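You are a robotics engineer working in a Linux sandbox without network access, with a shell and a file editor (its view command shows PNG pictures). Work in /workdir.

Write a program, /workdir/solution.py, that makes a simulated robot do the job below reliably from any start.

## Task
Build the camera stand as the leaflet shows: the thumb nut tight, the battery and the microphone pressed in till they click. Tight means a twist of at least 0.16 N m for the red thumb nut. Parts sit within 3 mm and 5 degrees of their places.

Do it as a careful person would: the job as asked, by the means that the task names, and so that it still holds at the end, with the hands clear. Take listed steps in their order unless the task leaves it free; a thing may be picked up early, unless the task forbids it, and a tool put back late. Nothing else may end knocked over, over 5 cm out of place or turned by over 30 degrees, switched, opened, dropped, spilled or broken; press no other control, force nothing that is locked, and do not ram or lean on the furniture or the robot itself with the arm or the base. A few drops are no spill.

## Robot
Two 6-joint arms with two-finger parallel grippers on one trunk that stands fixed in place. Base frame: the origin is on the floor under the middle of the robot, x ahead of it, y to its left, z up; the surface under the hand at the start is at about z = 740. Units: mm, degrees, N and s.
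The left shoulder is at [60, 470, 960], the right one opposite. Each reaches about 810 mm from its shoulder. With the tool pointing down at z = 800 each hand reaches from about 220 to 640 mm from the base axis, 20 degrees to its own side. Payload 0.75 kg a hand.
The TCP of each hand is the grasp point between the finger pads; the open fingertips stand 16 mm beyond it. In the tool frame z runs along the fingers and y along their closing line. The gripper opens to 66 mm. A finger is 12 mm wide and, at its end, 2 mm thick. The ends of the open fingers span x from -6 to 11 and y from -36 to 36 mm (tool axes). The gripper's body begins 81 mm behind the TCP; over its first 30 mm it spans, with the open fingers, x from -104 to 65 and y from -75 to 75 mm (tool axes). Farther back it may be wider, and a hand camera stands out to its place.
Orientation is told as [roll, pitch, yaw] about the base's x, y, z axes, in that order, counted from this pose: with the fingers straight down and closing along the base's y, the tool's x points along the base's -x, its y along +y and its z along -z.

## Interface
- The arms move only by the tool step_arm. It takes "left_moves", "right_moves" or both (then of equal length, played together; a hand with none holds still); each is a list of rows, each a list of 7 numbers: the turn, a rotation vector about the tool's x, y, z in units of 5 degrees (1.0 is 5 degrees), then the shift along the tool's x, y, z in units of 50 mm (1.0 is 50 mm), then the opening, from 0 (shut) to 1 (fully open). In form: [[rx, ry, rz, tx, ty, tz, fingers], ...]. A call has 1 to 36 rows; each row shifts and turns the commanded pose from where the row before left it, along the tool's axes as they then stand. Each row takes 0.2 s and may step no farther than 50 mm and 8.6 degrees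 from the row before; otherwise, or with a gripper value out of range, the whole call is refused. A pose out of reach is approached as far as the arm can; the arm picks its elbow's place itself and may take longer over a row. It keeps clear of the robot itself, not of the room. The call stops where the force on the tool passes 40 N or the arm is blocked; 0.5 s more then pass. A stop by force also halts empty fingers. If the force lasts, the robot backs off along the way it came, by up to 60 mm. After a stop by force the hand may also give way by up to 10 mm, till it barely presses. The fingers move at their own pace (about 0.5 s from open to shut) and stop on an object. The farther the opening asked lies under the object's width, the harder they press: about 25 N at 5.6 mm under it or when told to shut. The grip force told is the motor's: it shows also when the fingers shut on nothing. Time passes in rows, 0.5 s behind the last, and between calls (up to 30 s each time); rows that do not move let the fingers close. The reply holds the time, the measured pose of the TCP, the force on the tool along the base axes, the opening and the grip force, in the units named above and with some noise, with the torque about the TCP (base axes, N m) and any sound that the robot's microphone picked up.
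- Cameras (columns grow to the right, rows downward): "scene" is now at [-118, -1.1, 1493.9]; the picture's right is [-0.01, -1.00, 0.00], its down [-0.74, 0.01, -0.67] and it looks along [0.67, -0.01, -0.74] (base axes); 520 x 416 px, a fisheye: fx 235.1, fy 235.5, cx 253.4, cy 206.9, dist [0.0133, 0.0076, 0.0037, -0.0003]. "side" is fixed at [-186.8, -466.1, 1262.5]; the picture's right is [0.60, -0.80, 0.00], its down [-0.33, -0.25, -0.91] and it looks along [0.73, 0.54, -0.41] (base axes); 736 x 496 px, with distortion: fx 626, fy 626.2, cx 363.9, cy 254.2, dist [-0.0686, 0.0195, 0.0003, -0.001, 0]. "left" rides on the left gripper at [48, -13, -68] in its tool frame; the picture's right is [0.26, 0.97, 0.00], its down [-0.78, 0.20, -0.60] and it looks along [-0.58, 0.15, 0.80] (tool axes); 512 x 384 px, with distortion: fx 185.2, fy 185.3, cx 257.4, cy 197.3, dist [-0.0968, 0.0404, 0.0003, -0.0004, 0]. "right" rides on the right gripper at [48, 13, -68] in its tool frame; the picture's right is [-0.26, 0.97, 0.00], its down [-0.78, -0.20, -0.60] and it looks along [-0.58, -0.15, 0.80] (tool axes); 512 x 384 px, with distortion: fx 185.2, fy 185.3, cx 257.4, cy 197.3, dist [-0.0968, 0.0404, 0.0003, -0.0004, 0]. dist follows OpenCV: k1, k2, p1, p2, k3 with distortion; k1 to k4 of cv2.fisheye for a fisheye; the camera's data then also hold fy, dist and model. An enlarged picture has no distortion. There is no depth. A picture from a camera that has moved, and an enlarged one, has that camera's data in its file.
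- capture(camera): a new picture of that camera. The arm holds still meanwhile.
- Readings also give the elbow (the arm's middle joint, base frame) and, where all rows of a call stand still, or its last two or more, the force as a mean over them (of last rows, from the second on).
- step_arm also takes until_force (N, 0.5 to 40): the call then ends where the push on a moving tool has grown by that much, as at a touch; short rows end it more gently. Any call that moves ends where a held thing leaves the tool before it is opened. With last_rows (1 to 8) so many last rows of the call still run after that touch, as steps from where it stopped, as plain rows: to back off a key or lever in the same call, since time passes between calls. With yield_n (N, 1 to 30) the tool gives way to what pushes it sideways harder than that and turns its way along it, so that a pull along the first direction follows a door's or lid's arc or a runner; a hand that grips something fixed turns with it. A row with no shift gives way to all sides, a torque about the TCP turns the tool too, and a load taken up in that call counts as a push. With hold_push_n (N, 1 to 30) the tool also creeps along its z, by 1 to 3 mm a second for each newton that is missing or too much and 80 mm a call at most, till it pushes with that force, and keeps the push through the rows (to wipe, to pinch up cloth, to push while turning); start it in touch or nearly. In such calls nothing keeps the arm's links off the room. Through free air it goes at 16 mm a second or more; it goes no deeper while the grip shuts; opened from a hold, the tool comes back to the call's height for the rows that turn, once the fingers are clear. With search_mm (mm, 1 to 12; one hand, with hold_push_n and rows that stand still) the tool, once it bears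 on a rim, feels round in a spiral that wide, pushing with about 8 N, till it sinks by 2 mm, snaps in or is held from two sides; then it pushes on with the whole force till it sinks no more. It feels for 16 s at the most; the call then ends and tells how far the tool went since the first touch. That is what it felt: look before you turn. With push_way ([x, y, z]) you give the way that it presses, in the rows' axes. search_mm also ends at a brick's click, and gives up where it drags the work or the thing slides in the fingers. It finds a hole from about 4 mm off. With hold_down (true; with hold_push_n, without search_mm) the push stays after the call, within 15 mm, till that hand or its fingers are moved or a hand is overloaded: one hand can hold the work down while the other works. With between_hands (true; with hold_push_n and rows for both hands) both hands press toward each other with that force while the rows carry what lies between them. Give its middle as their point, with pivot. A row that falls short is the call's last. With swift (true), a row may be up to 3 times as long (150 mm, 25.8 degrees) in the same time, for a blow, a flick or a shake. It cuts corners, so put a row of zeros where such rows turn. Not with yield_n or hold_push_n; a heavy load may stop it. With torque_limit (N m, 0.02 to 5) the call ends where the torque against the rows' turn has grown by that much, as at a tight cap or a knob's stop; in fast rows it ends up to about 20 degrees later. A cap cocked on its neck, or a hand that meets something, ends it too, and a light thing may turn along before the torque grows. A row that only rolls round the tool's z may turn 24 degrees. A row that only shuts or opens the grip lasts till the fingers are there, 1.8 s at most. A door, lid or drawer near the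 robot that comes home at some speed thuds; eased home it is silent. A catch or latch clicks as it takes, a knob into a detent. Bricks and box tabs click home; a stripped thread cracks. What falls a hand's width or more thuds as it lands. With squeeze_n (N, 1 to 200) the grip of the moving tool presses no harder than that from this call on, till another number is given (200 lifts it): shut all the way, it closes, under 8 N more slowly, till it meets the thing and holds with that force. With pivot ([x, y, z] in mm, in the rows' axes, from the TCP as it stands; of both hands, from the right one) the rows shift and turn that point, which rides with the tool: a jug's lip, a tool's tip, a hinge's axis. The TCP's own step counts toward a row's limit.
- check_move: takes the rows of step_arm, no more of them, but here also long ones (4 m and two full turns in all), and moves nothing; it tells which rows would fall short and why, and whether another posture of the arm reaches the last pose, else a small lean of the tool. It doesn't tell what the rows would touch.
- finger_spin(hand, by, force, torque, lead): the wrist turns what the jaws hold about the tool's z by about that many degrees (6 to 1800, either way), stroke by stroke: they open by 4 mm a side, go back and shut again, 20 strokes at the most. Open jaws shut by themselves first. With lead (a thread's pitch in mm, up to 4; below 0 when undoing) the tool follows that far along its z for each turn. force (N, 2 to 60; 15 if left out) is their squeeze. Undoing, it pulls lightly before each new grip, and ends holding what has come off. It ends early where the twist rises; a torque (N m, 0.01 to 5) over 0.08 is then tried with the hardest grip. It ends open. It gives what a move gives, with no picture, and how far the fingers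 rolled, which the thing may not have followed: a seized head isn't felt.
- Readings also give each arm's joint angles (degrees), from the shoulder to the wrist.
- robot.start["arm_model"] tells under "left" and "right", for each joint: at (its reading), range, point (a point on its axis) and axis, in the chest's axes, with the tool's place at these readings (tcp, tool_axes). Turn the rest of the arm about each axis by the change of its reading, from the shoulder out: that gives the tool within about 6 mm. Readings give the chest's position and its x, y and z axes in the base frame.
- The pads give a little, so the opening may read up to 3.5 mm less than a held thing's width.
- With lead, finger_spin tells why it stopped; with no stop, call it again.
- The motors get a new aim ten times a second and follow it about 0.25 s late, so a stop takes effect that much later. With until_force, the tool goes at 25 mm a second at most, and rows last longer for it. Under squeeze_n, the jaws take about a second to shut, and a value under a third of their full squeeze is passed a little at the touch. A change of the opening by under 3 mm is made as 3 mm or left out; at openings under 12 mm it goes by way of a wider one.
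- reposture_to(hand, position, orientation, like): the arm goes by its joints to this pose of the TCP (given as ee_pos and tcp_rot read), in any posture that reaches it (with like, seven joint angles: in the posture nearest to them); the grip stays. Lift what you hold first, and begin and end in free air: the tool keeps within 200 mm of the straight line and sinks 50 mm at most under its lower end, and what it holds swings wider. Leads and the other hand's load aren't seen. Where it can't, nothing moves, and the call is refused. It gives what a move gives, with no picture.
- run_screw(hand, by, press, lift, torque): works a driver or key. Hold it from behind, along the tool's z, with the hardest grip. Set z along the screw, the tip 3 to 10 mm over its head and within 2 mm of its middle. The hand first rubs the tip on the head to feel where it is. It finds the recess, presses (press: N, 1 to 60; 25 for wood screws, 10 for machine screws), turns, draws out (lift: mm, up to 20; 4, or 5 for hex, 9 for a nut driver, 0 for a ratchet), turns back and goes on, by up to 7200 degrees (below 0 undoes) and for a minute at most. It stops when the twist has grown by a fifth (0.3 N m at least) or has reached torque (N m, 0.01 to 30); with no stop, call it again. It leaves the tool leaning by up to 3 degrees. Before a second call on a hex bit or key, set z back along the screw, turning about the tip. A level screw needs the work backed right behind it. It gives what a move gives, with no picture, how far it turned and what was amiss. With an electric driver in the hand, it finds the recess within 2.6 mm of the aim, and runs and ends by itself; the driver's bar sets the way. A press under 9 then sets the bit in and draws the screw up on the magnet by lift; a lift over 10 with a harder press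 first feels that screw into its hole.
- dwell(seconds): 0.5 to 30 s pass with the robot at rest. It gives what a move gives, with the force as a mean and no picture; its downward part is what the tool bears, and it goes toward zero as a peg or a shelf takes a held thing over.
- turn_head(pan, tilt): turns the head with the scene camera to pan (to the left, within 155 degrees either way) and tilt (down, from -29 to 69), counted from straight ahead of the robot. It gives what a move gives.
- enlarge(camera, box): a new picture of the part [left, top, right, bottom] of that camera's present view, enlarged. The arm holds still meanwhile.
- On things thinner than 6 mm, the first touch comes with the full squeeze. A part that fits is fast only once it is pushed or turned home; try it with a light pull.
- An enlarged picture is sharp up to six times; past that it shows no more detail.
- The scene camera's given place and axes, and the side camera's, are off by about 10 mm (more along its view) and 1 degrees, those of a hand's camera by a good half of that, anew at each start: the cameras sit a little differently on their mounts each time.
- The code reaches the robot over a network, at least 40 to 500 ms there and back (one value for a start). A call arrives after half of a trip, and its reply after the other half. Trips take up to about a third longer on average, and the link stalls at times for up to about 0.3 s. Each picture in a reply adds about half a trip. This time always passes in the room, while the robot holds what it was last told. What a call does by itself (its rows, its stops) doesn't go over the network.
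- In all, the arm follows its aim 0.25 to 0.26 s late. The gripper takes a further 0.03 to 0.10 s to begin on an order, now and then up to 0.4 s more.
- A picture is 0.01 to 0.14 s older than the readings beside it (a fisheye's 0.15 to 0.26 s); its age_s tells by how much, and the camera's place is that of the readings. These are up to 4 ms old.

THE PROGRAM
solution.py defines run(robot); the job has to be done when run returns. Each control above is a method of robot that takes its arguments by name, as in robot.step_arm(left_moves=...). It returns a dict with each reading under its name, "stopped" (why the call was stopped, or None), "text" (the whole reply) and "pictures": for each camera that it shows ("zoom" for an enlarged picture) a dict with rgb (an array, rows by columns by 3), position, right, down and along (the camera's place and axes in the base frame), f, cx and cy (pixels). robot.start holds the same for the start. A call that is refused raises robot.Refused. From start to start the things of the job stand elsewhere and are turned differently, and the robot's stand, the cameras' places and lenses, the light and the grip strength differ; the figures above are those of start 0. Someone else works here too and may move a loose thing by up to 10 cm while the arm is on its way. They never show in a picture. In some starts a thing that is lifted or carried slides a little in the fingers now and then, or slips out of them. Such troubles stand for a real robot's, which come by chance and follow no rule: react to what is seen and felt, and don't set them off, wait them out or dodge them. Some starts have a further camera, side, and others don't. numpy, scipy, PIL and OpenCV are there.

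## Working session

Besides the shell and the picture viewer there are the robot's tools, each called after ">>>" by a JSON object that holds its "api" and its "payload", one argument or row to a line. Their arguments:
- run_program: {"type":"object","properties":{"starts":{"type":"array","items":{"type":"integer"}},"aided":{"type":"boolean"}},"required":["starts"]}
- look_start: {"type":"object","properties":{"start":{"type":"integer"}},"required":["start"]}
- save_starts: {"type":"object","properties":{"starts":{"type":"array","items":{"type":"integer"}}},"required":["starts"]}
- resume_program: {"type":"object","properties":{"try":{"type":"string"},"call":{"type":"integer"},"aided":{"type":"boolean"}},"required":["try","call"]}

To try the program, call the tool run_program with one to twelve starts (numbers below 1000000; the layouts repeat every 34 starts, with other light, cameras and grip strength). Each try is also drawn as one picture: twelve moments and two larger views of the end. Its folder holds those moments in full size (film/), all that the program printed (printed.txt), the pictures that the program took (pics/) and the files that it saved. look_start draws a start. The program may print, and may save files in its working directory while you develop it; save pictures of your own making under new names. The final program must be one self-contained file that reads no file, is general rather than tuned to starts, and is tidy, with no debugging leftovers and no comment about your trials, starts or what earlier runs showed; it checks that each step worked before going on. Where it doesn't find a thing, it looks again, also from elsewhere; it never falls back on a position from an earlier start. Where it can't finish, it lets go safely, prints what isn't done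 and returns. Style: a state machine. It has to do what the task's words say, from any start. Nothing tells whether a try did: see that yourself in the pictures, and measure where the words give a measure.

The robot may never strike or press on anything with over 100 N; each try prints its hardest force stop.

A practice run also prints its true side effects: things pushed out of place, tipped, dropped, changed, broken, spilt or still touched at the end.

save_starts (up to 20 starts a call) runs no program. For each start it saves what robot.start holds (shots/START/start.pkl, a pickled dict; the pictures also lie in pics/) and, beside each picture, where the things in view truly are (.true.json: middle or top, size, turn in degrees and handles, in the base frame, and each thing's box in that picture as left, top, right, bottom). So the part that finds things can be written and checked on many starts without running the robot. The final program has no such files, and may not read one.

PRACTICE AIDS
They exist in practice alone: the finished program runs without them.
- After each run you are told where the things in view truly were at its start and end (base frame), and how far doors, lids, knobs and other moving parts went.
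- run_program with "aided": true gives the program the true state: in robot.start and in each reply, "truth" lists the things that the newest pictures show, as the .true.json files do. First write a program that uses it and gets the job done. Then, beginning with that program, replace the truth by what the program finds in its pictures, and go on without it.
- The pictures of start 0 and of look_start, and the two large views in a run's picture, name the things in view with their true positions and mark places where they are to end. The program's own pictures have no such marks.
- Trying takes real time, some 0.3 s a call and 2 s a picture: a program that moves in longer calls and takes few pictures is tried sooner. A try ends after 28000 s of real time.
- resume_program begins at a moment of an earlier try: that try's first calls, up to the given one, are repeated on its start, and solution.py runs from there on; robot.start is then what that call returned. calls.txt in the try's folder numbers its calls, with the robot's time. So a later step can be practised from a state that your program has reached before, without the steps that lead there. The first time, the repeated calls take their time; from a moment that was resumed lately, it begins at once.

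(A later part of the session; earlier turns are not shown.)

```bash
cd /workdir && cat src/50_find.py
```

```text
# ---------------------------------------------------------------- finding things

BOARD = Body(board_mesh(), np.eye(4))
LEAFLET = Body(leaflet_mesh(), shift(x=220), ("leaflet",))
TABLE = 740.0
ZONE = (-240, 280, -540, 540)
# Scores of a part's fit: beyond doubt, likely right, worth a try, and enough where the part is expected.
SURE, LIKELY, POSSIBLE, FAINT = 0.55, 0.4, 0.2, 0.15
# Print on the battery is darker than what lies round it by more than this share.
INK = 0.1


def find_board(view, bodies):
    """Moves a view from the base frame into the board's frame; tells whether it shows the board."""
    green = cv2.morphologyEx((view.colours[GREEN] > 0.5).astype(np.uint8), cv2.MORPH_OPEN, np.ones((2, 2), np.uint8))
    joined = cv2.morphologyEx(green, cv2.MORPH_CLOSE, np.ones((9, 9), np.uint8))
    count, labels, stats, _ = cv2.connectedComponentsWithStats(joined)
    if count < 2:
        return False
    rows, columns = np.nonzero(labels == 1 + np.argmax(stats[1:, cv2.CC_STAT_AREA]))
    points = view.on_plane(np.c_[columns, rows], TABLE + MAT)[:, :2].astype(np.float32)
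    (x, y), (a, b), yaw = cv2.minAreaRect(points)
    yaw = (yaw + (90 if a > b else 0) + 90) % 180 - 90
    view.pose = inv(frame(rot_z(yaw), (x, y, TABLE))) @ view.pose
    view.nodes = ("scene",)
    fit = Fit([view], bodies, {"scene": spread(15, 1.5)}, np.zeros(3), count=700).solve("scene")
    return fit.matched()[0] > 0.4


def find_leaflet(view):
    """Measures where behind the board the leaflet stands; tells whether the view shows it."""
    view.nodes, start, results = (), LEAFLET.pose, []
    for x, y, yaw in itertools.product((-25, 0, 25), (-40, 0, 40), (-7, 0, 7)):
        LEAFLET.pose = start @ frame(rot_z(yaw), (x, y, 0))
        fit = Fit([view], [LEAFLET], {"leaflet": spread((10, 14, 0.5), (0.1, 0.5, 2.5))}, LEAFLET.pose[:3, 3])
        results.append((np.mean(fit.solve("leaflet").matched()), LEAFLET.pose))
    score, pose = best_of(results)
    LEAFLET.pose = pose if score > POSSIBLE else start
    return score > POSSIBLE


def off_limits(points):
    """Whether these points lie off the table, or where the head camera sees the leaflet's drawings of the parts."""
    x, y, z = np.moveaxis(apply(inv(LEAFLET.pose), points), -1, 0)
    return (points[..., 0] < -222) | (x + np.maximum(z - 30, 0) > -8) & (np.abs(y) < 225)


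def likelihood(part, pose):
    """Less than 1 for a pose that the part would hardly keep, or that reaches into the board's fittings."""
    if off_limits(part.middle(pose)):
        return 0.3
    points = apply(pose, part.skin)
    inside = np.mean(points[:, 2] < ground(points) - 2)
    lean = np.abs(angle_between(pose[2, :3], UP) - np.degrees(np.arccos(part.ups[:part.steady, 2]))).min()
    unpropped = ramp(lean, 3, 8) * (np.ptp(ground(points)) == 0)
    return ramp(inside, 0.5, 0.2) * (1 - 0.2 * max(ramp(lean, 12, 60), unpropped) - 0.3 * part.round * ramp(lean, 60, 75))


def rough_guesses(part, view):
    """Slides the part's resting poses over the table; gives (score, pose) where they suit the picture."""
    step = 4.0 + part.radius / 30
    spots = np.stack(np.meshgrid(np.arange(*ZONE[:2], step), np.arange(*ZONE[2:], step), [0.0]), -1).reshape(-1, 3)
    spots = spots[~off_limits(spots)]
    spots[:, 2] = floor(spots)
    to_camera = inv(view.pose)
    local = apply(to_camera, spots + min(part.anchor[2], 15) * UP)
    uv = view.pixels(local)
    scale = view.f / np.median(local[view.shows(uv), 2]) if view.shows(uv).any() else 1.0
    if part.colour == STEEL:
        lure = cv2.blur(view.edge_maps(0).max(0), (int(scale * min(part.radius, 70) * 2) + 1,) * 2) * 6
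    else:
        lure = cv2.blur(view.colours[part.colour], (int(scale * 24) + 1,) * 2)
    if part.colour == ORANGE:
        lure *= ramp(cv2.blur(view.colours[ORANGE], (int(scale * 110) + 1,) * 2), 0.6, 0.35)
    inside = np.all((uv > 0) & (uv < view.size), 1) & (local[:, 2] > 60)
    keep = inside & (lookup(lure, *uv.T) > 0.2)
    spots, local = spots[keep], local[keep]
    cells = np.unique(np.round(local[:, :2] / local[:, 2:] / 0.4), axis=0, return_inverse=True)[1].ravel()
    found = []
    for cell in np.unique(cells):
        here = spots[cells == cell]
        middle = here.mean(0)
        middle[2] = floor(middle)
        moves = ((here - middle) @ to_camera[:3, :3].T).astype(np.float32)[:, None]
        reach = int(np.clip(2 ** np.round(np.log2(view.f / apply(to_camera, middle)[2] * step * 0.8)), 2, 16))
        edges = view.edge_maps(reach) - 0.5 * view.edge_maps(reach).mean(0)
        for up in part.ups:
            for yaw in part.yaws(up, 360 / np.ceil(part.radius * 0.7)):
                body = Body(part.mesh, part.lying(up, yaw, *middle[:2]))
                outline = Outline(view, body, [body], middle, 60, whole=True)
                dabs = apply(body.pose, part.dabs)
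                seen = np.flatnonzero(view.unblocked(dabs, [body]))[::2]
                if len(outline.points) < 10 or len(seen) < 5:
                    continue
                at = view.pixels(apply(to_camera, dabs[seen]).astype(np.float32) + moves)
                colour = view.average(view.colours, part.dab_colours[seen], at, 0.3)
                good = np.flatnonzero(colour >= 0.6 * colour.max())
                at = view.pixels(apply(to_camera, outline.points).astype(np.float32) + moves[good])
                score = (view.average(edges, outline.turn, at, 0.05) + 0.1) * colour[good]
                for _ in range(12 if part.round and up[2] == 1 else 3):
                    best = np.argmax(score)
                    pose = shift(*(here[good[best]] - middle)) @ body.pose
                    found.append((score[best] * likelihood(part, pose), pose))
                    score[np.linalg.norm(here[good] - here[good[best]], axis=1) < (12 if part.round else 30)] = 0
    return found


def colour_match(part, pose, views, others):
    """How well the colours agree where the part shows, and the largest share of it that one view shows."""
    body, dabs = Body(part.mesh, pose), apply(pose, part.dabs)
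    values, colours, halo, share = [np.zeros(0)], [np.zeros(0, int)], [0.0], 0.0
    for view in views:
        uv = view.project(dabs)
        facing = view.unblocked(dabs, [body])
        seen = facing & view.shows(uv) & view.unblocked(dabs, others)
        values.append(view.values(view.colours, part.dab_colours[seen], uv[seen]))
        colours.append(part.dab_colours[seen])
        share = max(share, seen.sum() / max(facing.sum(), 1))
        if part.colour in (RED, ORANGE, BLUE):
            rim = cv2.convexHull(uv.astype(np.float32))[:, 0]
            halo.append(view.values(view.colours, part.colour, rim + 0.4 * (rim - rim.mean(0))).mean())
    values, colours = np.concatenate(values), np.concatenate(colours)
    if not len(values):
        return 0.0, 0.0
    return np.average(values, weights=np.bincount(colours)[colours] ** -0.5) * (1 - max(halo)), share


def set_down(part, pose, eye):
    """Slides a pose along the line of sight till the part rests on the table or the board."""
    ray = part.middle(pose) - eye
    for _ in range(2):
        points = apply(pose, part.skin)
        pose = shift(*(ray / ray[2] * np.quantile(floor(points) - points[:, 2], 0.995))) @ pose
    return pose


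def laid_flat(part, pose, eye):
    """The pose put right, if the part seems to lie on a steady side and on even ground; else None."""
    ups = np.concatenate([apply(T, part.ups[:part.steady]) for T in part.twins]) @ pose[:3, :3].T
    up = ups[np.argmax(ups[:, 2])]
    flat = set_down(part, twist(np.r_[0, 0, 0, log_rot(rot_between(up, UP))], part.middle(pose)) @ pose, eye)
    even = np.ptp(floor(apply(flat, part.skin))) == 0
    return flat if even and angle_between(up, UP) < 12 and gap(pose, flat)[0] < 20 else None


def print_on(pose, views, others):
    """Above 0 if the views show print on the side of the battery that z points out of; below 0 if it is plain."""
    points = apply(pose, np.array(list(itertools.product(np.linspace(-24, 24, 97), np.linspace(-4, 4, 9), [26.2]))))
    marks = []
    for view in views:
        uv, slant = view.project(points), angle_between(pose[:3, 2], view.pose[:3, 3] - points.mean(0))
        image = cv2.blur(lookup(view.rgb, *uv.T).reshape(97, 9, 3).astype(np.float32), (3, 1))
        red, green, blue = cv2.morphologyEx(image, cv2.MORPH_CLOSE, np.ones((17, 1), np.uint8)).reshape(-1, 3).T
        seen = view.shows(uv) & view.unblocked(points, others) & (red > 1.15 * green) & (red > 1.5 * blue)
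        seen = cv2.erode(seen.reshape(97, 9).astype(np.uint8), np.ones((7, 1), np.uint8)).ravel() > 0
        if seen.mean() > 0.5 and slant < 82:
            mark = np.percentile(1 - image[..., 0].ravel()[seen] / red[seen], 88) - INK
            marks.append(mark if mark > 0 else mark * ramp(slant, 82, 60))
    return np.mean(marks) if marks else 0.0


def read_label(part, views, others):
    """Turns the battery's pose about its long axis so that its z points out of the printed side.

    Its ink keeps what has been seen of the four sides."""
    poses = np.array([part.pose @ twist(np.array([0, 0, 0, 90.0 * k, 0, 0]), part.anchor) for k in range(4)])
    for k, pose in enumerate(poses):
        mark = print_on(pose, views, others)
        part.ink[k] = 0.3 * part.ink[k] + mark if mark else 0.95 * part.ink[k]
    best = np.argmax(part.ink + 0.005 * np.round(poses[:, 2, 2]))
    part.pose, part.ink = poses[best], np.roll(part.ink, -best)


def weigh(part, pose, views, others, doubt):
    """Fits the part near pose; gives how well it then suits the pictures (0 to 1), and its pose."""
    views = [view for view in views if view.shows(view.project(apply(pose, part.dabs))).mean() > 0.2]
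    body = Body(part.mesh, pose, ("part",))
    fit = Fit(views, [body] + others, {"part": doubt}, part.middle(pose), count=160).solve("part")
    colour, share = colour_match(part, body.pose, views, others)
    return np.mean(fit.matched(body)) * colour * min(1.0, share / 0.35), body.pose


def find(part, views, others, barred=()):
    """Looks for a part anywhere on the table; gives how well the best guess suits the pictures, and its pose."""
    def attempt(guess):
        turn, results = min(10.0, 400 / part.radius), []
        for lean in (turn, 1.0)[:1 + (likelihood(part, guess) == 1)]:
            score, pose = weigh(part, guess, views, others, spread((4, 4, 3), (lean, lean, turn)))
            if views[0].nodes == ("scene",):
                pose = set_down(part, pose, views[0].pose[:3, 3])
            results.append((score * likelihood(part, pose), pose))
        return best_of(results)

    guesses = sorted((g for view in views for g in rough_guesses(part, view)), key=lambda g: -g[0])
    tried, (score, pose) = [], (0.0, None)
    for promise, guess in guesses:
        if len(tried) >= (8 if score > SURE else 30) or promise < (0.5 if score > SURE else 0.3) * guesses[0][0]:
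            break
        near = [p for p in tried if np.linalg.norm(part.middle(p) - part.middle(guess)) < 20]
        alike = any(gap(part.nearest_twin(guess, p), p)[1] < 25 and gap(guess, p)[0] < 10 for p in near)
        if len(near) < 7 and not alike and all(np.linalg.norm(part.middle(guess) - spot) > 25 for spot in barred):
            tried.append(guess)
            score, pose = best_of([(score, pose), attempt(guess)])
    if pose is not None:
        score, pose = best_of([(score, pose), attempt(pose)])
    return score, pose
```

```bash
cd /workdir && cat src/60_arm.py
```

```text
# ---------------------------------------------------------------- the arms
# Joints: waist, shoulder, elbow, forearm roll, wrist pitch, wrist roll.

UPPER_ARM, FOREARM, HAND = 305.85, 300.0, 199.72
TOOL_AXES = np.array([[0, 0, 1.0], [0, 1, 0], [-1, 0, 0]])
# The range that moves are planned in, and the one that the motors accept.
JOINT_RANGE = np.array([[-60, -90, 30, -150, 14, -165], [130, 68, 160, 150, 118, 165]], float)
JOINT_LIMITS = np.array([[-170, -98, 15, -168, -100, -168], [170, 70, 175, 168, 124, 168]], float)
STIFFNESS = np.array([43, 265, 227, 20, 37, 10.4])
# How far a joint trails its aim: by friction, by friction per metre of lever, and by sag per metre of lever.
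DRAG = np.array([0.11, 0.02, 0.02, 0.06, 0.1, 0.07])
LOAD_DRAG = np.array([0, 1.5, 0.85, 0, 0, 0])
SAG = np.array([0, 2.6, 1.6, 7.2, 0.8, 0])
# How exactly a joint makes a small step, and the errors of a pose that weigh alike.
STEP_SCATTER = np.array([0.09, 0.2, 0.12])
TOLERANCE = np.array([0.4, 0.4, 1.0, 0.55, 0.55, 0.55])
# The motors ignore turns of the tool below about half a degree, so every other row rolls by this much.
FLICK = np.array([0, 0, 0, 0, 0, 0.8])
FULL_OPENING, EMPTY = 66.0, 0.8
PINCH = np.array([3.5, 0.0, 8.0])


class Setback(Exception):
    """A step did not work out; the job goes on from a fresh look at the table."""


class Linkage:
    """The nominal geometry of one arm, in the base frame."""

    def __init__(self, side):
        self.signs = np.array([side, 1, 1, side, 1, side])
        self.shoulder = np.array([60.0, -470.0 * side, 960.0])

    def links(self, q):
        """Elbow, wrist and tool pose."""
        q = np.asarray(q, float) * self.signs
        waist = rot_z(q[..., 0])
        elbow = self.shoulder + UPPER_ARM * (waist @ rot_y(q[..., 1] - 78.77))[..., 0]
        forearm = waist @ rot_y(q[..., 1] + q[..., 2] - 90)
        wrist = elbow + FOREARM * forearm[..., 0]
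        R = forearm @ rot_x(q[..., 3]) @ rot_y(q[..., 4]) @ rot_x(q[..., 5]) @ TOOL_AXES
        return elbow, wrist, frame(R, wrist + HAND * R[..., 2])

    def forward(self, q):
        return self.links(q)[2]

    def inverse(self, T):
        """Joints for a tool pose, elbow up; the arm is nearly straight where the pose is too far off."""
        x, y, z = np.moveaxis(T[..., :3, 3] - HAND * T[..., :3, 2] - self.shoulder, -1, 0)
        out = np.hypot(x, y)
        bend = np.arccos(np.clip((out ** 2 + z ** 2 - UPPER_ARM ** 2 - FOREARM ** 2) / (2 * UPPER_ARM * FOREARM),
                                 -1, 0.997))
        rise = np.arctan2(z, out) + np.arctan2(FOREARM * np.sin(bend), UPPER_ARM + FOREARM * np.cos(bend))
        waist, bend, rise = np.degrees([np.arctan2(y, x), bend, rise])
        M = np.swapaxes(rot_z(waist) @ rot_y(bend - rise), -1, -2) @ T[..., :3, :3] @ TOOL_AXES.T
        wrist = np.degrees([np.arctan2(M[..., 1, 0], -M[..., 2, 0]), np.arccos(np.clip(M[..., 0, 0], -1, 1)),
                            np.arctan2(M[..., 0, 1], M[..., 0, 2])])
        return np.stack([waist, 78.77 - rise, bend + 11.23, *wrist], -1) * self.signs

    def rates(self, q, point):
        """Metres that a point of the tool moves, along x, y and z, per radian of each joint."""
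        T = self.forward(np.asarray(q)[..., None, :] + 0.01 * np.r_[np.zeros((1, 6)), np.eye(6)])
        places = T[..., :3, :3] @ np.asarray(point, float) + T[..., :3, 3]
        return (places[..., 1:, :] - places[..., :1, :]) / np.radians(10)

    def levers(self, q):
        """The levers with which the hand's weight acts on the joints."""
        return self.rates(q, (0, 0, -130))[..., 2]


class Calibration:
    """A Kalman estimate of where the tool truly is in the world, given the joint readings.

    Its errors: joint offsets, joint sag, a twist of the arm's foot, and a rest that holds only nearby.
    """
    NEARBY = np.array([1.5, 1.5, 1.5, 0.5, 0.5, 0.5])

    def __init__(self, linkage):
        self.linkage, self.base = linkage, np.eye(4)
        self.errors = np.zeros(24)
        self.doubt = np.diag(np.r_[1, 1, 1.2, 2.5, 2, 1.5, 0, 1, 1, 4, 4, 0, 9, 9, 9, 0.8, 0.8, 0.8, self.NEARBY] ** 2)

    def bias(self, q, errors):
        return errors[:6] + errors[6:12] * self.linkage.levers(q)

    def ends(self, errors):
        return self.base @ twist(errors[12:18], self.linkage.shoulder), twist(errors[18:], np.zeros(3))

    def pose(self, q, errors=None):
        errors = self.errors if errors is None else errors
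        foot, tip = self.ends(errors)
        return foot @ self.linkage.forward(q + self.bias(q, errors)) @ tip

    def joints(self, T, exact=True):
        foot, tip = self.ends(self.errors)
        true = self.linkage.inverse(inv(foot) @ T @ inv(tip))
        q = true - self.errors[:6]
        for _ in range(2 * exact):
            q = true - self.bias(q, self.errors)
        return q

    def forecast(self, q, centre):
        """How the tool's twist about centre depends on the errors, and its covariance."""
        T = self.pose(q)
        H = np.array([twist_between(T, self.pose(q, self.errors + 0.01 * e), centre) for e in np.eye(24)]).T * 100
        return H, H @ self.doubt @ H.T + spread(0.1, 0.03)

    def learn(self, H, before, x, after):
        """Takes in a fit that found the twist x and narrowed its covariance from before to after."""
        gain = self.doubt @ H.T @ np.linalg.inv(before)
        self.errors = self.errors + gain @ x
        self.doubt = self.doubt - gain @ (before - after) @ gain.T

    def moved(self, degrees):
        keep = np.r_[np.ones(18), np.full(6, np.exp(-degrees / 60))]
        self.errors = self.errors * keep
        self.doubt = self.doubt * np.outer(keep, keep)
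        self.doubt[18:, 18:] += np.diag(self.NEARBY ** 2 * (1 - keep[-1] ** 2) + self.NEARBY ** 2 * 0.01)


class Arm:
    """Moves one soft arm to poses in the world, leading its joints by their friction and sag."""

    def __init__(self, rig, name):
        self.rig, self.name, self.side = rig, name, -1 if name == "left" else 1
        self.linkage = Linkage(self.side)
        self.calibration = Calibration(self.linkage)
        self.q, self.trim = None, np.zeros(6)
        self.read(rig.robot.start)
        self.lose_aim()
        self.opening = FULL_OPENING
        self.camera = inv(self.told) @ camera_pose(rig.lens[name])
        self.mount_error = np.eye(4)
        self.parked = False

    def read(self, reply):
        R = Rotation.from_euler("xyz", reply[self.name + "_tcp_rot"], degrees=True).as_matrix()
        self.told = frame(R @ np.diag([-1.0, 1, -1]), reply[self.name + "_ee_pos"])
        self.width, self.force = reply[self.name + "_width"], np.array(reply[self.name + "_force"])
        self.torque = np.array(reply[self.name + "_torque"])
        before, self.q = self.q, self.linkage.inverse(self.told)
        travel = 0.0 if before is None else np.abs(self.q - before).max()
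        if travel > 0.5:
            self.calibration.moved(travel)
            self.trim *= np.exp(-travel / 150)

    @property
    def pose(self):
        return self.calibration.pose(self.q)

    @property
    def shoulder(self):
        return apply(self.calibration.base, self.linkage.shoulder)

    @property
    def upright_torque(self):
        """The torque about the vertical; the wrist's roll, which reads most smoothly, has extra weight."""
        way = UP + self.told[:3, 2] * self.told[2, 2]
        return self.torque @ way / way[2]

    def joints(self, T):
        return self.calibration.joints(T)

    def jacobian(self, point):
        """The twist about a point of the tool per degree of each joint."""
        poses = self.calibration.pose(self.q + 0.01 * np.r_[np.zeros((1, 6)), np.eye(6)])
        return np.array([twist_between(poses[0], T, apply(poses[0], point)) for T in poses[1:]]).T * 100

    def drag(self, q):
        return DRAG + LOAD_DRAG * np.abs(self.linkage.levers(q))

    def at_ease(self, q):
        """The aim that holds the joints at q, with their friction idle."""
        return q + SAG * self.linkage.levers(q) + self.trim

    def strain(self, force, point, q=None):
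        """How far the joints give when a point of the tool presses with this force."""
        return np.degrees(self.linkage.rates(self.q if q is None else q, point) @ force / STIFFNESS)

    def command(self, aims, **options):
        """Sends the aim through these joint positions."""
        aims = np.clip(aims, *JOINT_LIMITS)
        self.rest, rows = aims[-1], []
        for T in self.linkage.forward(aims + np.outer(np.arange(len(aims))[::-1] % 2, -FLICK * self.side)):
            start = self.aim
            distance, angle = gap(start, T)
            count = int(max(distance / 48, angle / 8.3)) + 1
            for k in range(count):
                following = blend(start, T, (k + 1) / count)
                D, self.aim = inv(self.aim) @ following, following
                rows.append([float(a) for a in (*log_rot(D[:3, :3]) / 5, *D[:3, 3] / 50, self.opening / FULL_OPENING)])
        self.parked = False
        for k in range(0, len(rows), 36):
            reply = self.rig.call("step_arm", **{self.name + "_moves": rows[k:k + 36]}, **options)
            if reply["stopped"]:
                self.lose_aim()
                raise Setback(f"the {self.name} arm was stopped: {reply['stopped']}")

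    def lose_aim(self):
        self.rest = self.at_ease(self.q)
        self.aim, self.aim_known = self.linkage.forward(self.rest), False

    def regain_aim(self):
        """Makes the commanded pose known again; needs free air."""
        if not self.aim_known:
            angles = Rotation.from_matrix(self.aim[:3, :3] @ np.diag([-1.0, 1, -1])).as_euler("xyz", degrees=True)
            self.rig.call("reposture_to", hand=self.name, position=self.aim[:3, 3].tolist(),
                          orientation=angles.tolist(), like=np.insert(self.q, 2, 0).tolist())
            self.aim_known = True

    def follow(self, path, speed=25.0):
        """Moves along joint positions, gently at both ends, by at most about speed mm a row."""
        path = np.vstack([self.q, path])
        places = self.linkage.forward(path)[:, :3, 3]
        steps = np.maximum(np.linalg.norm(np.diff(places, axis=0), axis=1), 4 * np.abs(np.diff(path, axis=0)).max(1))
        along = np.r_[0, np.cumsum(steps + 1e-6)]
        t = np.linspace(0, 1, int(1.5 * along[-1] / speed) + 3)
        path = np.array([np.interp(along[-1] * t * t * (3 - 2 * t), along, joint) for joint in path.T]).T
        way, ways = np.zeros(6), []
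        for change in np.diff(path, axis=0):
            way = np.clip(way + change / 0.05, -1, 1)
            ways.append(way)
        path, ways = np.r_[path[1:], path[[-1, -1, -1]]], np.r_[ways, [way, 0 * way, 0 * way]]
        self.command(self.at_ease(path) + ways * self.drag(path))

    def line(self, goal, speed=12.0):
        """Moves the tool straight to a pose."""
        start = self.pose
        distance, angle = gap(start, goal)
        count = int(max(distance / 8, angle / 3)) + 1
        path = self.joints(np.array([blend(start, goal, (k + 1) / count) for k in range(count)]))
        if np.abs(np.diff(np.vstack([self.q, path]), axis=0)).max() > 45 or path[:, 1].max() > 70.5:
            raise Setback(f"the {self.name} arm cannot go straight on")
        self.follow(path, speed)

    def error(self, goal, point):
        return twist_between(self.pose, goal, apply(self.pose, point))

    def correction(self, error, point):
        """The joint step that best makes up for an error; it spares the coarse joints where it can."""
        J, wanted, steps = self.jacobian(point) / TOLERANCE[:, None], error / TOLERANCE, []
        for coarse in itertools.product((0, 1), repeat=3):
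            step = np.linalg.lstsq(J * np.r_[coarse, 1, 1, 1], wanted, rcond=1e-3)[0] * np.r_[coarse, 1, 1, 1]
            steps.append((np.sum((wanted - J @ step) ** 2) + np.sum((J[:, :3] * STEP_SCATTER * coarse) ** 2), step))
        return min(steps, key=lambda entry: entry[0])[1]

    def nudge(self, step):
        """Turns the joints by a small step: their aim overshoots by their friction and comes back."""
        rest = self.rest + step
        self.command([rest + np.clip(step / 0.05, -1, 1) * self.drag(self.q)] * 2 + [rest] * 2)

    def settle(self, goal, point=PINCH, slack=1.0):
        """Nudges the joints till a point of the tool, in free air, stands as it would at a nearby pose."""
        lag = np.zeros(3)
        for _ in range(8):
            error = self.error(goal, point)
            if np.all(np.abs(error) < slack * TOLERANCE * [1, 1, 1.5, 1.3, 1.3, 1.3]):
                break
            step = self.correction(error * min(0.8, 4 / np.linalg.norm(error[:3])), point)
            lag += (self.jacobian(point) @ step - error)[:3]
            self.nudge(step)
            lag += self.error(goal, point)[:3]
            if np.linalg.norm(lag) > 6:
                self.ease()
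                return
        self.trim = np.clip(self.trim + self.rest - self.at_ease(self.q), -1, 1)

    def move(self, goal, point=PINCH, slack=1.0):
        """Takes a point of the tool to where it is at a pose; a light touch ends the move early."""
        if np.any(np.abs(self.error(goal, point)) > 3):
            self.line(goal)
        x, y, z = self.error(goal, point)[:3]
        if np.hypot(x, y) > 8 or not -8 < z < 15:
            raise Setback(f"something is in the way of the {self.name} hand")
        self.settle(goal, point, slack)

    def downward(self, point):
        """The joint step that lowers a point of the tool by a millimetre, and the lead that it takes."""
        step = np.linalg.lstsq(self.jacobian(point), [0, 0, -1, 0, 0, 0], rcond=1e-3)[0]
        return step, np.clip(step / 0.03, -1, 1) * self.drag(self.q)

    def steer(self, error, point):
        """The step of the wrist's joints that makes up for a sideways error."""
        weights = np.array([1, 1, 0, 0.5, 0.5, 1]) / TOLERANCE
        J = self.jacobian(point)[:, 3:] * weights[:, None]
        return np.r_[0, 0, 0, np.linalg.lstsq(J, error * weights, rcond=1e-3)[0]]

    def ease(self):
        self.command([self.at_ease(self.q)] * 2)

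    def grip(self, opening, **options):
        self.opening = float(np.clip(opening, 0, FULL_OPENING))
        self.command([self.rest] * 4, **options)


class Rig:
    """The robot: passes the readings of each call on to the arms, and takes the pictures."""

    def __init__(self, robot):
        self.robot, self.lens, self.clicked = robot, robot.start["pictures"], False
        self.arms = [Arm(self, "left"), Arm(self, "right")]
        self.base, self.scene = np.eye(4), None

    def call(self, control, **arguments):
        try:
            reply = getattr(self.robot, control)(**arguments)
        except self.robot.Refused as refusal:
            raise Setback(f"{control} was refused: {refusal}") from refusal
        for arm in self.arms:
            arm.read(reply)
        heard = [line for line in reply["text"].splitlines() if line.startswith("heard")]
        self.clicked |= any(word in line for line in heard for word in ("snap", "click"))
        return reply

    def face_table(self):
        self.call("turn_head", pan=0, tilt=45)
        self.scene = self.robot.capture(camera="scene")["pictures"]["scene"]

    def enlarged(self, camera, uv=None):
        """An undistorted picture of what lies at these pixels, or of all that the camera sees."""
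        size = np.array(self.lens[camera]["rgb"].shape[1::-1])
        low, high = np.zeros(2), size
        if uv is not None:
            shape = size / size[0] if camera != "scene" else np.ones(2)
            half = shape * np.clip((np.ptp(uv, axis=0) / shape).max(), size[0] / 6, size[1]) / 2
            middle = np.clip((uv.min(0) + uv.max(0)) / 2, half, size - half)
            low, high = middle - half, middle + half
        return self.robot.enlarge(camera=camera, box=[int(a) for a in (*low, *high)])["pictures"]["zoom"]

    def scene_view(self, points):
        """The head camera's view of these points of the world."""
        local = apply(inv(self.base @ camera_pose(self.scene)), points)
        off_axis = np.arctan2(np.linalg.norm(local[:, :2], axis=1), local[:, 2])
        uv = unit(local[:, :2]) * off_axis[:, None] * self.scene["f"] + [self.scene["cx"], self.scene["cy"]]
        picture = self.enlarged("scene", uv)
        return View(picture, self.base @ camera_pose(picture), ("scene",))

    def hand_view(self, arm, points=None):
        """A hand camera's view of these points of the tool's frame; its pose is in that frame, too."""
        uv = None
        if points is not None:
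            lens = self.lens[arm.name]
            local = apply(inv(arm.mount_error @ arm.camera), points)
            uv = local[:, :2] / np.maximum(local[:, 2:], 20) * lens["f"] + [lens["cx"], lens["cy"]]
        picture = self.enlarged(arm.name, uv)
        return View(picture, arm.mount_error @ inv(arm.told) @ camera_pose(picture), ("hand",))
```

```bash
cd /workdir && cat src/70_plan.py
```

```text
# ---------------------------------------------------------------- the gripper, and what is in its way

FINGERTIP = 16.0
# The rail, the motor, the bracket and the camera: x, y and z ranges in the tool's frame.
HOUSING = np.array([[-26, 30, -75, 75, -105, -78], [-34, 22, -22, 22, -160, -105], [-106, -34, -23, 23, -142, -100],
                    [28, 68, -26, 26, -92, -60]], float)
# Room that is kept round the fingertips, the fingers, the housing and the arm's links: as a rule, where it is tight,
# and as a last resort, when a fingertip may touch the table.
ROOM, SNUG, GRAZING = (2.0, 6.0, 13.0, 48.0), (1.0, 3.0, 6.0, 42.0), (-2.5, 3.0, 6.0, 42.0)
PLAYS = 6.0, 9.0, 13.0, 20.0
# How far a way may lead in toward the shoulder, and up, near its ends.
DETOURS = np.array([(0, 50), (0, 110), (0, 200), (70, 40), (70, 130), (150, 80), (150, 200)], float)
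# The front edge of the robot's platform, with some room: x and z in the base frame.
PLATFORM = 198.0, 846.0
CELL, CORNER, CELLS = 2.0, np.array([-320.0, -700.0]), np.array([380, 700])


def finger_section(z, width):
    """The corners of a finger's cross-section at height z of the tool's frame."""
    back = FINGERTIP - max(z, -45)
    x0, x1, y0, y1 = -1.4 - 0.36 * back, 8.5 + 0.31 * back, 0.07 * back, 1.6 + 0.38 * back
    return rect((x1 - x0) / 2, (y1 - y0) / 2, z, (x0 + x1) / 2, (width + y0 + y1) / 2)


def fingers_mesh(width):
    mesh = Mesh()
    for side in (1, -1):
        mesh.loft(BLACK, *[(finger_section(z, width) * [1, side, 1])[::side] for z in (-80, -45, -15, FINGERTIP)])
    return mesh


def fingertips_mesh(width):
    """The exact outline of the fingers' ends, by which a hand camera finds its place on the tool."""
    mesh = Mesh()
    root = np.array([[16.1, 16.5, -20], [-15, 14, -20], [-13.5, 3.26, -20], [18.3, 2.1, -20]])
    for side in (1, -1):
        sections = root + [0, width / 2, 0], finger_section(FINGERTIP, width)
        mesh.loft(BLACK, *[(section * [1, side, 1])[::side] for section in sections])
    keep = mesh.ends[:, :, 2].max(1) > 0
    mesh.ends, mesh.sides, mesh.sharp = mesh.ends[keep], mesh.sides[keep], np.zeros(keep.sum(), bool)
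    return mesh


def gripper_mesh(width):
    mesh = fingers_mesh(width).lathe(BLACK, (40, -260), (40, -160), n=8)
    for box in HOUSING:
        mesh.box(BLACK, *box)
    return mesh


@functools.lru_cache(None)
def gripper_points(width):
    """Points on the gripper, each with the number of the room that it needs."""
    points, rooms = [], []
    for z in (16, 11, 6, 0, -7, -15, -25, -35, -45, -62):
        section = finger_section(z, width)
        section = np.r_[section, (section[[0, 2]] + section[[1, 3]]) / 2]
        points += [section, section * [1, -1, 1]]
        rooms += [0 if z > -30 else 1] * 12
    for box in HOUSING:
        ticks = [np.linspace(a, b, int((b - a) / 26) + 2) for a, b in box.reshape(3, 2)]
        grid = np.array(list(itertools.product(ticks[0], ticks[1], box[4:])))
        points.append(grid)
        rooms += [2] * len(grid)
    points.append(np.array([[0, 0, -165], [0, 0, -200.0]]))
    return np.concatenate(points), np.array(rooms + [3, 3])


def fouls(points, width):
    """Whether any of these points of the tool's frame is in the way of jaws that close to this width."""
    x, y, z = points.T
    back = FINGERTIP - z
    hit = (back > -2) & (x > -2.5 - 0.36 * back) & (x < 9.5 + 0.31 * back) \
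        & (np.abs(y) > width / 2 + 2 + 0.07 * back) & (np.abs(y) < width / 2 + 14 + 0.38 * back)
    for box in HOUSING:
        hit |= np.all((points > box[::2] - 12) & (points < box[1::2] + 12), 1)
    return hit.any()


class Relief:
    """The heights of all that stands on the table, widened by each of the rooms."""

    def __init__(self, things, room=ROOM):
        grid = CORNER + CELL * np.moveaxis(np.indices(CELLS), 0, -1)
        behind, along = np.moveaxis((grid - LEAFLET.pose[:2, 3]) @ LEAFLET.pose[:2, :2], -1, 0)
        leaflet = np.clip((behind + 8) / np.tan(np.radians(LEAFLET_LEAN)), 0, 280) * (np.abs(along) < 218)
        top = np.maximum(ground(grid), leaflet).astype(np.float32)
        for part, pose in things.items():
            points = apply(pose, np.r_[part.skin, part.corners])
            np.maximum.at(top, self.cells(points), points[:, 2])
        discs = [cv2.getStructuringElement(cv2.MORPH_ELLIPSE, (2 * int(max(r, 0) / CELL) + 1,) * 2) for r in room]
        self.tops = np.array([cv2.dilate(top, disc) + 0.7 * r for disc, r in zip(discs, room)], np.float32)
        self.top = cv2.dilate(top, np.ones((3, 3), np.uint8))

    @staticmethod
    def cells(points):
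        ij = np.clip((points[..., :2] - CORNER) / CELL + 0.5, 0, CELLS - 1).astype(int)
        return ij[..., 0], ij[..., 1]

    def clearance(self, poses, points, rooms):
        """For each pose, by how much these points clear what is under them."""
        poses = poses.astype(np.float32)
        placed = points.astype(np.float32) @ np.swapaxes(poses[:, :3, :3], 1, 2) + poses[:, None, :3, 3]
        return (placed[..., 2] - self.tops[(rooms,) + self.cells(placed)]).min(1)

    def play(self, tools, width):
        """For each pose of the tool, how much wider than width its jaws can come and go; 0 if it has no room."""
        plays = np.zeros(len(tools))
        live = np.flatnonzero(self.clearance(tools, *gripper_points(round(width))) > 0)
        for play in PLAYS:
            points = gripper_points(round(min(width + play, FULL_OPENING)))
            for back in (0, 15, 40):
                live = live[self.clearance(tools[live] @ shift(z=-back), *points) > 0]
            plays[live] = play
        return plays

    def arm_clearance(self, arm, q, width, load=None):
        """The clearance of an arm at these joint positions, with the points of what it holds."""
        elbow, wrist, _ = arm.linkage.links(q)
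        poses = arm.calibration.pose(q)
        points, rooms = gripper_points(round(width))
        if load is not None:
            points, rooms = np.r_[points, load], np.r_[rooms, np.ones(len(load), int)]
        forearm = wrist[:, None] + np.linspace(0, 1, 7)[:, None] * (elbow - wrist)[:, None]
        forearm = apply(arm.calibration.base, forearm)
        in_base = inv(arm.calibration.base) @ poses
        ahead, above = (in_base[:, k, :3] @ points.T + in_base[:, k, 3:] - edge for k, edge in zip((0, 2), PLATFORM))
        return np.min([self.clearance(poses, points, rooms),
                       (forearm[..., 2] - self.tops[(3,) + self.cells(forearm)] - 15).min(1),
                       np.maximum(ahead, above + np.clip(ahead, -60, 0)).min(1)], 0)

    def route(self, arm, goal, width, load=None):
        """A path of joint positions to the goal that keeps clear of everything."""
        def detours(q):
            T = arm.linkage.forward(q)
            inward = unit((arm.linkage.shoulder - T[:3, 3]) * [1, 1, 0])
            moved = frame(p=DETOURS @ np.array([inward, UP])) @ T
            return [q, *np.clip(arm.linkage.inverse(moved), JOINT_RANGE[0] - 5, JOINT_RANGE[1] + 2)]

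        wanted = min(30, self.arm_clearance(arm, np.array([arm.q, goal]), width, load).min() - 2)
        best = (-np.inf, None, None)
        for vias in itertools.product(detours(arm.q), detours(goal)):
            corners = [arm.q, *vias, goal]
            path = np.concatenate([np.linspace(a, b, int(np.abs(b - a).max() / 1.5) + 2)[1:]
                                   for a, b in zip(corners, corners[1:])])
            from_ends = np.minimum(np.abs(path - arm.q).max(1), np.abs(path - goal).max(1))
            clearance = self.arm_clearance(arm, path, width, load)
            short = np.minimum(wanted + 2.5 * from_ends, 40) - clearance
            score = -max(short.max(), 0) - 0.05 * len(path)
            if score > best[0]:
                best = (score, path, clearance.min())
        if best[2] < min(wanted, 0) - 3:
            raise Setback(f"no free way for the {arm.name} arm")
        return best[1]


# ---------------------------------------------------------------- choosing grasps

BACK_OFF = 65.0
SHALLOW = 4.5
REGRASP_COST = 4.0
STROKE_STEP, STROKE_OPENING = 5, 44


def discomfort(q):
    """Grows as the joints near their limits or a singular posture; infinite beyond them."""
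    margin = np.minimum(q - JOINT_RANGE[0], JOINT_RANGE[1] - q) / [10, 12, 25, 60, 25, 25]
    return np.where(margin.min(-1) < 0, np.inf, np.sum(np.maximum(1 - margin, 0) ** 2, -1))


class Grasps:
    """Ways to hold a part: poses[k, i] is the tool's pose in the part's frame, for its twin i."""

    def __init__(self, poses, widths, costs):
        self.poses, self.widths, self.costs = np.array(poses), np.array(widths), np.array(costs)

    @classmethod
    def of(cls, part):
        poses, widths, costs = [], [], []
        skin = np.r_[part.skin, part.corners]
        for (rank, (point, axis, width)), shy in itertools.product(enumerate(part.pinches), (0.0, SHALLOW)):
            for y, angle in itertools.product((axis, -axis), np.arange(0, 360, 5.0)):
                z = exp_rot(angle * y) @ np.cross(y, np.eye(3)[int(abs(y[0]) > 0.5)])
                G = frame(np.c_[np.cross(y, z), y, z], point) @ shift(*-PINCH - shy * UP)
                known = poses and np.abs(np.array(poses) - G).max((2, 3)).min() < 1e-3
                if not known and not fouls(apply(inv(G), skin), width):
                    poses.append(part.twins @ G)
                    widths.append(width)
                    costs.append(0.3 * rank + (not 10 < width < 50) + 0.4 * shy)
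        return cls(poses, widths, costs)

    def like(self, grasp):
        """Which of these grasps resemble that one."""
        return np.sum(self.poses[..., :3, :3] * grasp[:3, :3], (2, 3)).max(1) > 1 + 2 * np.cos(np.radians(20))

    def rate(self, arm, pose, relief, rise, play, steepest):
        """The cost of each grasp on the part at a pose, where the jaws should have this play; and its best twin."""
        tools = (pose @ self.poses).reshape(-1, 4, 4)
        kinds = np.repeat(np.arange(len(self.poses)), self.poses.shape[1])
        tilt = np.degrees(np.arccos(np.clip(-tools[:, 2, 2], -1, 1)))
        cost = np.where(tilt < steepest, (tilt / 45) ** 2 + 0.3 * (tools[:, 2, 0] > 0.1), np.inf)
        for moved in (lambda T: T, lambda T: shift(z=rise) @ T, lambda T: T @ shift(z=-BACK_OFF)):
            live = np.flatnonzero(np.isfinite(cost))
            cost[live] += discomfort(arm.calibration.joints(moved(tools[live]), exact=False)) / 2
        for width in np.unique(self.widths):
            live = np.flatnonzero(np.isfinite(cost) & (self.widths[kinds] == width))
            plays = relief.play(tools[live], width)
            cost[live] += np.where(plays > 0, 1.2 * np.maximum(1 - plays / play, 0), np.inf)
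            live = live[plays > 0]
            clear = np.minimum(*(relief.arm_clearance(arm, arm.joints(tools[live] @ shift(z=-back)), width)
                                 for back in (0, BACK_OFF)))
            cost[live] += np.where(clear < 0, np.inf, 0.5 * np.exp(-np.abs(clear) / 2))
        cost = cost.reshape(self.poses.shape[:2])
        return cost.min(1) + self.costs / 2, cost.argmin(1)


class Move:
    """One pick and place: the arm, its grasp and the jaws' width on the part, and where the part goes."""

    def __init__(self, part, arm, grasp, width, target, final, room, cost=0.0):
        self.part, self.arm, self.grasp, self.width = part, arm, grasp, width
        self.target, self.final, self.room, self.cost = target, final, room, cost
        self.origin, self.failures, self.looks, self.torques = None, 0, 0, []


def free_spots(part, arms, relief):
    """A few roomy places on the mat, within easy reach of one arm or of both."""
    def distance(taken):
        return CELL * cv2.distanceTransform(1 - taken.astype(np.uint8), cv2.DIST_L2, 5)[relief.cells(spots)]

    spots = np.array(list(itertools.product(np.arange(-120.0, 121, 10), np.arange(-360.0, 361, 10))))
    room, elbow_room = distance(relief.top != MAT), distance(relief.top > FOOT + 1)
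    merit = np.minimum(elbow_room, 70) + np.minimum(room, part.sprawl + 15) - 1e4 * (room < 0.75 * part.sprawl + 6)
    far = np.array([np.linalg.norm(spots - arm.shoulder[:2], axis=1) for arm in arms])
    chosen = []
    for strain, count in ((np.abs(far[0] - 430), 2), (np.abs(far[1] - 430), 2), (far.max(0) - 560, 3)):
        score = merit - 0.4 * np.maximum(strain, 0)
        for _ in range(count):
            if score.max() > -5e3:
                chosen.append(spots[np.argmax(score)])
                score[np.linalg.norm(spots - chosen[-1], axis=1) < 45] = -np.inf
    return chosen


def resting_places(part, spots):
    return [part.lying(up, yaw, *spot) for spot in spots for up in part.ups[:part.steady] for yaw in part.yaws(up, 30)]


def without(things, part):
    return {other: pose for other, pose in things.items() if other is not part}


class Planner:
    """Chooses the picks and places. It is given things: the poses of the parts, by part."""

    def __init__(self, parts, arms):
        self.parts, self.arms = parts, arms
        self.grasps = {part: Grasps.of(part) for part in parts}
        self.penalties = {part: np.zeros((2, len(self.grasps[part].poses))) for part in parts}

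    def blame(self, move):
        """Makes a grasp that has failed, and those like it, dearer."""
        self.penalties[move.part][self.arms.index(move.arm)] += 0.7 * self.grasps[move.part].like(move.grasp)

    def rate(self, part, pose, relief, rise=40, play=20, steepest=60):
        """The costs and the best twins, by arm and grasp."""
        return np.array([self.grasps[part].rate(arm, pose, relief, rise, play, steepest) for arm in self.arms])

    def when_due(self, part, things):
        """The other things as they will be at a part's turn."""
        return {**without(things, part), **{other: other.place() for other in self.parts[:self.parts.index(part)]}}

    def way(self, part, things, room=ROOM, aside=None):
        """The first move of a part's cheapest way to its seat, by way of the mat if need be.

        With aside, a list of spots, the part goes to one of them, to be taken from there at its turn."""
        relief, later = Relief(without(things, part), room), Relief(self.when_due(part, things), max(room, SNUG))
        start, start_twins = self.rate(part, things[part], relief, part.rise, steepest=75).swapaxes(0, 1)
        start = start + self.penalties[part] + 3 * (room != ROOM)
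        places, rated = [part.place()], [self.rate(part, part.place(), later, part.travel + 25, 9, 100)]
        if np.isfinite(start.min()) and (aside or (start + rated[0][:, 0]).min() > start.min() + REGRASP_COST):
            places += resting_places(part, aside or free_spots(part, self.arms, relief))
            rated += [self.rate(part, pose, later) for pose in places[1:]]
        costs = np.array(rated)[:, :, 0]
        to_go = np.r_[0, np.full(len(places) - 1, np.inf)]
        for _ in range(3):
            to_go[1:] = (costs[1:] + (costs + to_go[:, None, None]).min(0)).min((1, 2)) + REGRASP_COST
        if aside is not None:
            to_go[0], rated = np.inf, rated[:1] + [self.rate(part, pose, relief) for pose in places[1:]]
        total = start + np.array(rated)[:, :, 0] + to_go[:, None, None]
        place, hand, kind = np.unravel_index(np.argmin(total), total.shape)
        grasps = self.grasps[part]
        grasp, there = grasps.poses[kind, [int(start_twins[hand, kind]), int(rated[place][hand, 1, kind])]]
        return Move(part, self.arms[hand], grasp, grasps.widths[kind], places[place] @ there @ inv(grasp),
                    bool(place == 0), room, total.min())

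    def rescue(self, part, things):
        """The move that brings a part into the open, if the stand is going to shut it in."""
        for room in (ROOM, SNUG):
            now, later = (self.rate(part, things[part], Relief(others, room), part.rise, steepest=75)[:, 0].min()
                          for others in (without(things, part), self.when_due(part, things)))
            if later < min(now + REGRASP_COST / 2, np.inf) or self.penalties[part].max() > 2:
                break
            move = self.way(part, things, room, aside=free_spots(part, self.arms, Relief(things)))
            if move.cost < later + REGRASP_COST + 3:
                return move
        return None

    def clearing(self, blocker, due, things):
        """The move that takes a part out of the way of the one that is due."""
        gain = self.way(due, without(things, blocker)).cost
        spots = [spot for spot in free_spots(blocker, self.arms, Relief(things)) if gain < 2 * REGRASP_COST
                 and self.way(due, {**things, blocker: blocker.lying(UP, 0, *spot)}).cost < gain + 1]
        move = self.way(blocker, things, aside=spots)
        move.cost += gain - 2
        return move

    def next_move(self, due, things):
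        """The best move toward fitting the part that is due, or None."""
        waiting = [part for part in things if self.parts.index(part) > self.parts.index(due)]
        for part in waiting:
            if move := self.rescue(part, things):
                return move
        moves = [self.way(due, things)]
        if moves[0].cost > 2 * REGRASP_COST:
            moves.append(self.way(due, things, SNUG))
            moves += [self.clearing(part, due, things) for part in waiting
                      if min(np.linalg.norm(part.middle() - spot) for spot in (due.middle(), due.place()[:3, 3])) < 200]
        move = min(moves, key=lambda move: move.cost)
        if not np.isfinite(move.cost):
            move = self.way(due, things, GRAZING)
        return move if np.isfinite(move.cost) else None

    def laying(self, move, grasp, things):
        """The easiest way to put a held part down on the mat, or else back where it came from."""
        part, arm, laying = move.part, move.arm, copy.copy(move)
        laying.grasp, laying.target, laying.final = grasp, move.origin, False
        grasps = Grasps([part.twins @ grasp], [move.width], [0])
        for room in (move.room, GRAZING):
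            relief = Relief(things, room)
            rated = [(grasps.rate(arm, place, relief, 40, 20, 85), place)
                          for place in resting_places(part, free_spots(part, [arm, arm], relief))]
            options = [(-cost[0], place @ part.twins[twin[0]]) for (cost, twin), place in rated if cost[0] < np.inf]
            if options:
                laying.target, laying.room = best_of(options)[1], room
                break
        return laying

    def strokes(self, nut, things):
        """The arm and the grasp that turn the nut farthest in one stroke."""
        relief, grasps, options = Relief(without(things, nut)), self.grasps[nut], []
        for (hand, arm), (kind, grasp) in itertools.product(enumerate(self.arms), enumerate(grasps.poses[:, 0])):
            tilt = angle_between(grasp[:3, 2], -UP)
            if tilt < 65 and not grasps.costs[kind]:
                span, begin = longest_stroke(arm, nut.pose, grasp, relief)
                cost = (tilt / 90) ** 2 + 0.3 * self.penalties[nut][hand, kind] - np.log(span + 1)
                options += [Move(nut, arm, grasp, grasps.widths[kind], begin, True, ROOM, cost)] * int(span >= 20)
        if not options:
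            raise Setback(f"no hand can turn the {nut.name}")
        return min(options, key=lambda move: move.cost)


def lookout(arm, spot, turn, relief):
    """Joint positions from which a hand's camera looks at a spot from the board's middle, or from so far aside."""
    heading = np.degrees(np.arctan2(spot[1], spot[0] + 60)) + turn
    poses = np.array([frame(rot_z(heading + aside) @ rot_y(180 - slant), spot) @ shift(z=-distance) @ frame(rot_z(roll))
                      @ frame(rot_x(-12)) @ inv(arm.camera) for aside, slant, distance, roll in itertools.product(
                          (0, -20, 20), (55, 45, 30), (230, 280), np.arange(0, 360, 20))])
    q = arm.joints(poses)
    cost = discomfort(q) + np.arange(len(q)) // 18 * 0.15 + 2 * (1 + poses[:, 2, 2])
    cost[relief.arm_clearance(arm, q, FULL_OPENING) < 25] = np.inf
    return q[np.argmin(cost)] if np.isfinite(cost.min()) else None


def can_turn(arm, tools, relief):
    """Which of a row of tool poses round the nut the arm can pass through, with its jaws open."""
    q = arm.calibration.joints(tools, exact=False)
    free = (relief.clearance(tools, *gripper_points(STROKE_OPENING + 2)) > 0) & (discomfort(q) < 1.2) & (q[:, 2] > 36)
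    free[1:] &= np.abs(np.diff(q, axis=0)).max(1) < 3 * STROKE_STEP
    return free


def longest_stroke(arm, nut, grasp, relief):
    """How far, at the most, this grasp can turn the nut clockwise; and the nut's pose where that stroke begins."""
    poses = nut @ frame(rot_z(np.arange(720, 0, -STROKE_STEP)))
    edges = np.flatnonzero(np.diff(np.r_[0, can_turn(arm, poses @ grasp, relief), 0])).reshape(-1, 2)
    if not len(edges):
        return 0.0, nut
    first, last = edges[np.argmax(edges[:, 1] - edges[:, 0])]
    return STROKE_STEP * (last - first - 1), poses[first]
```

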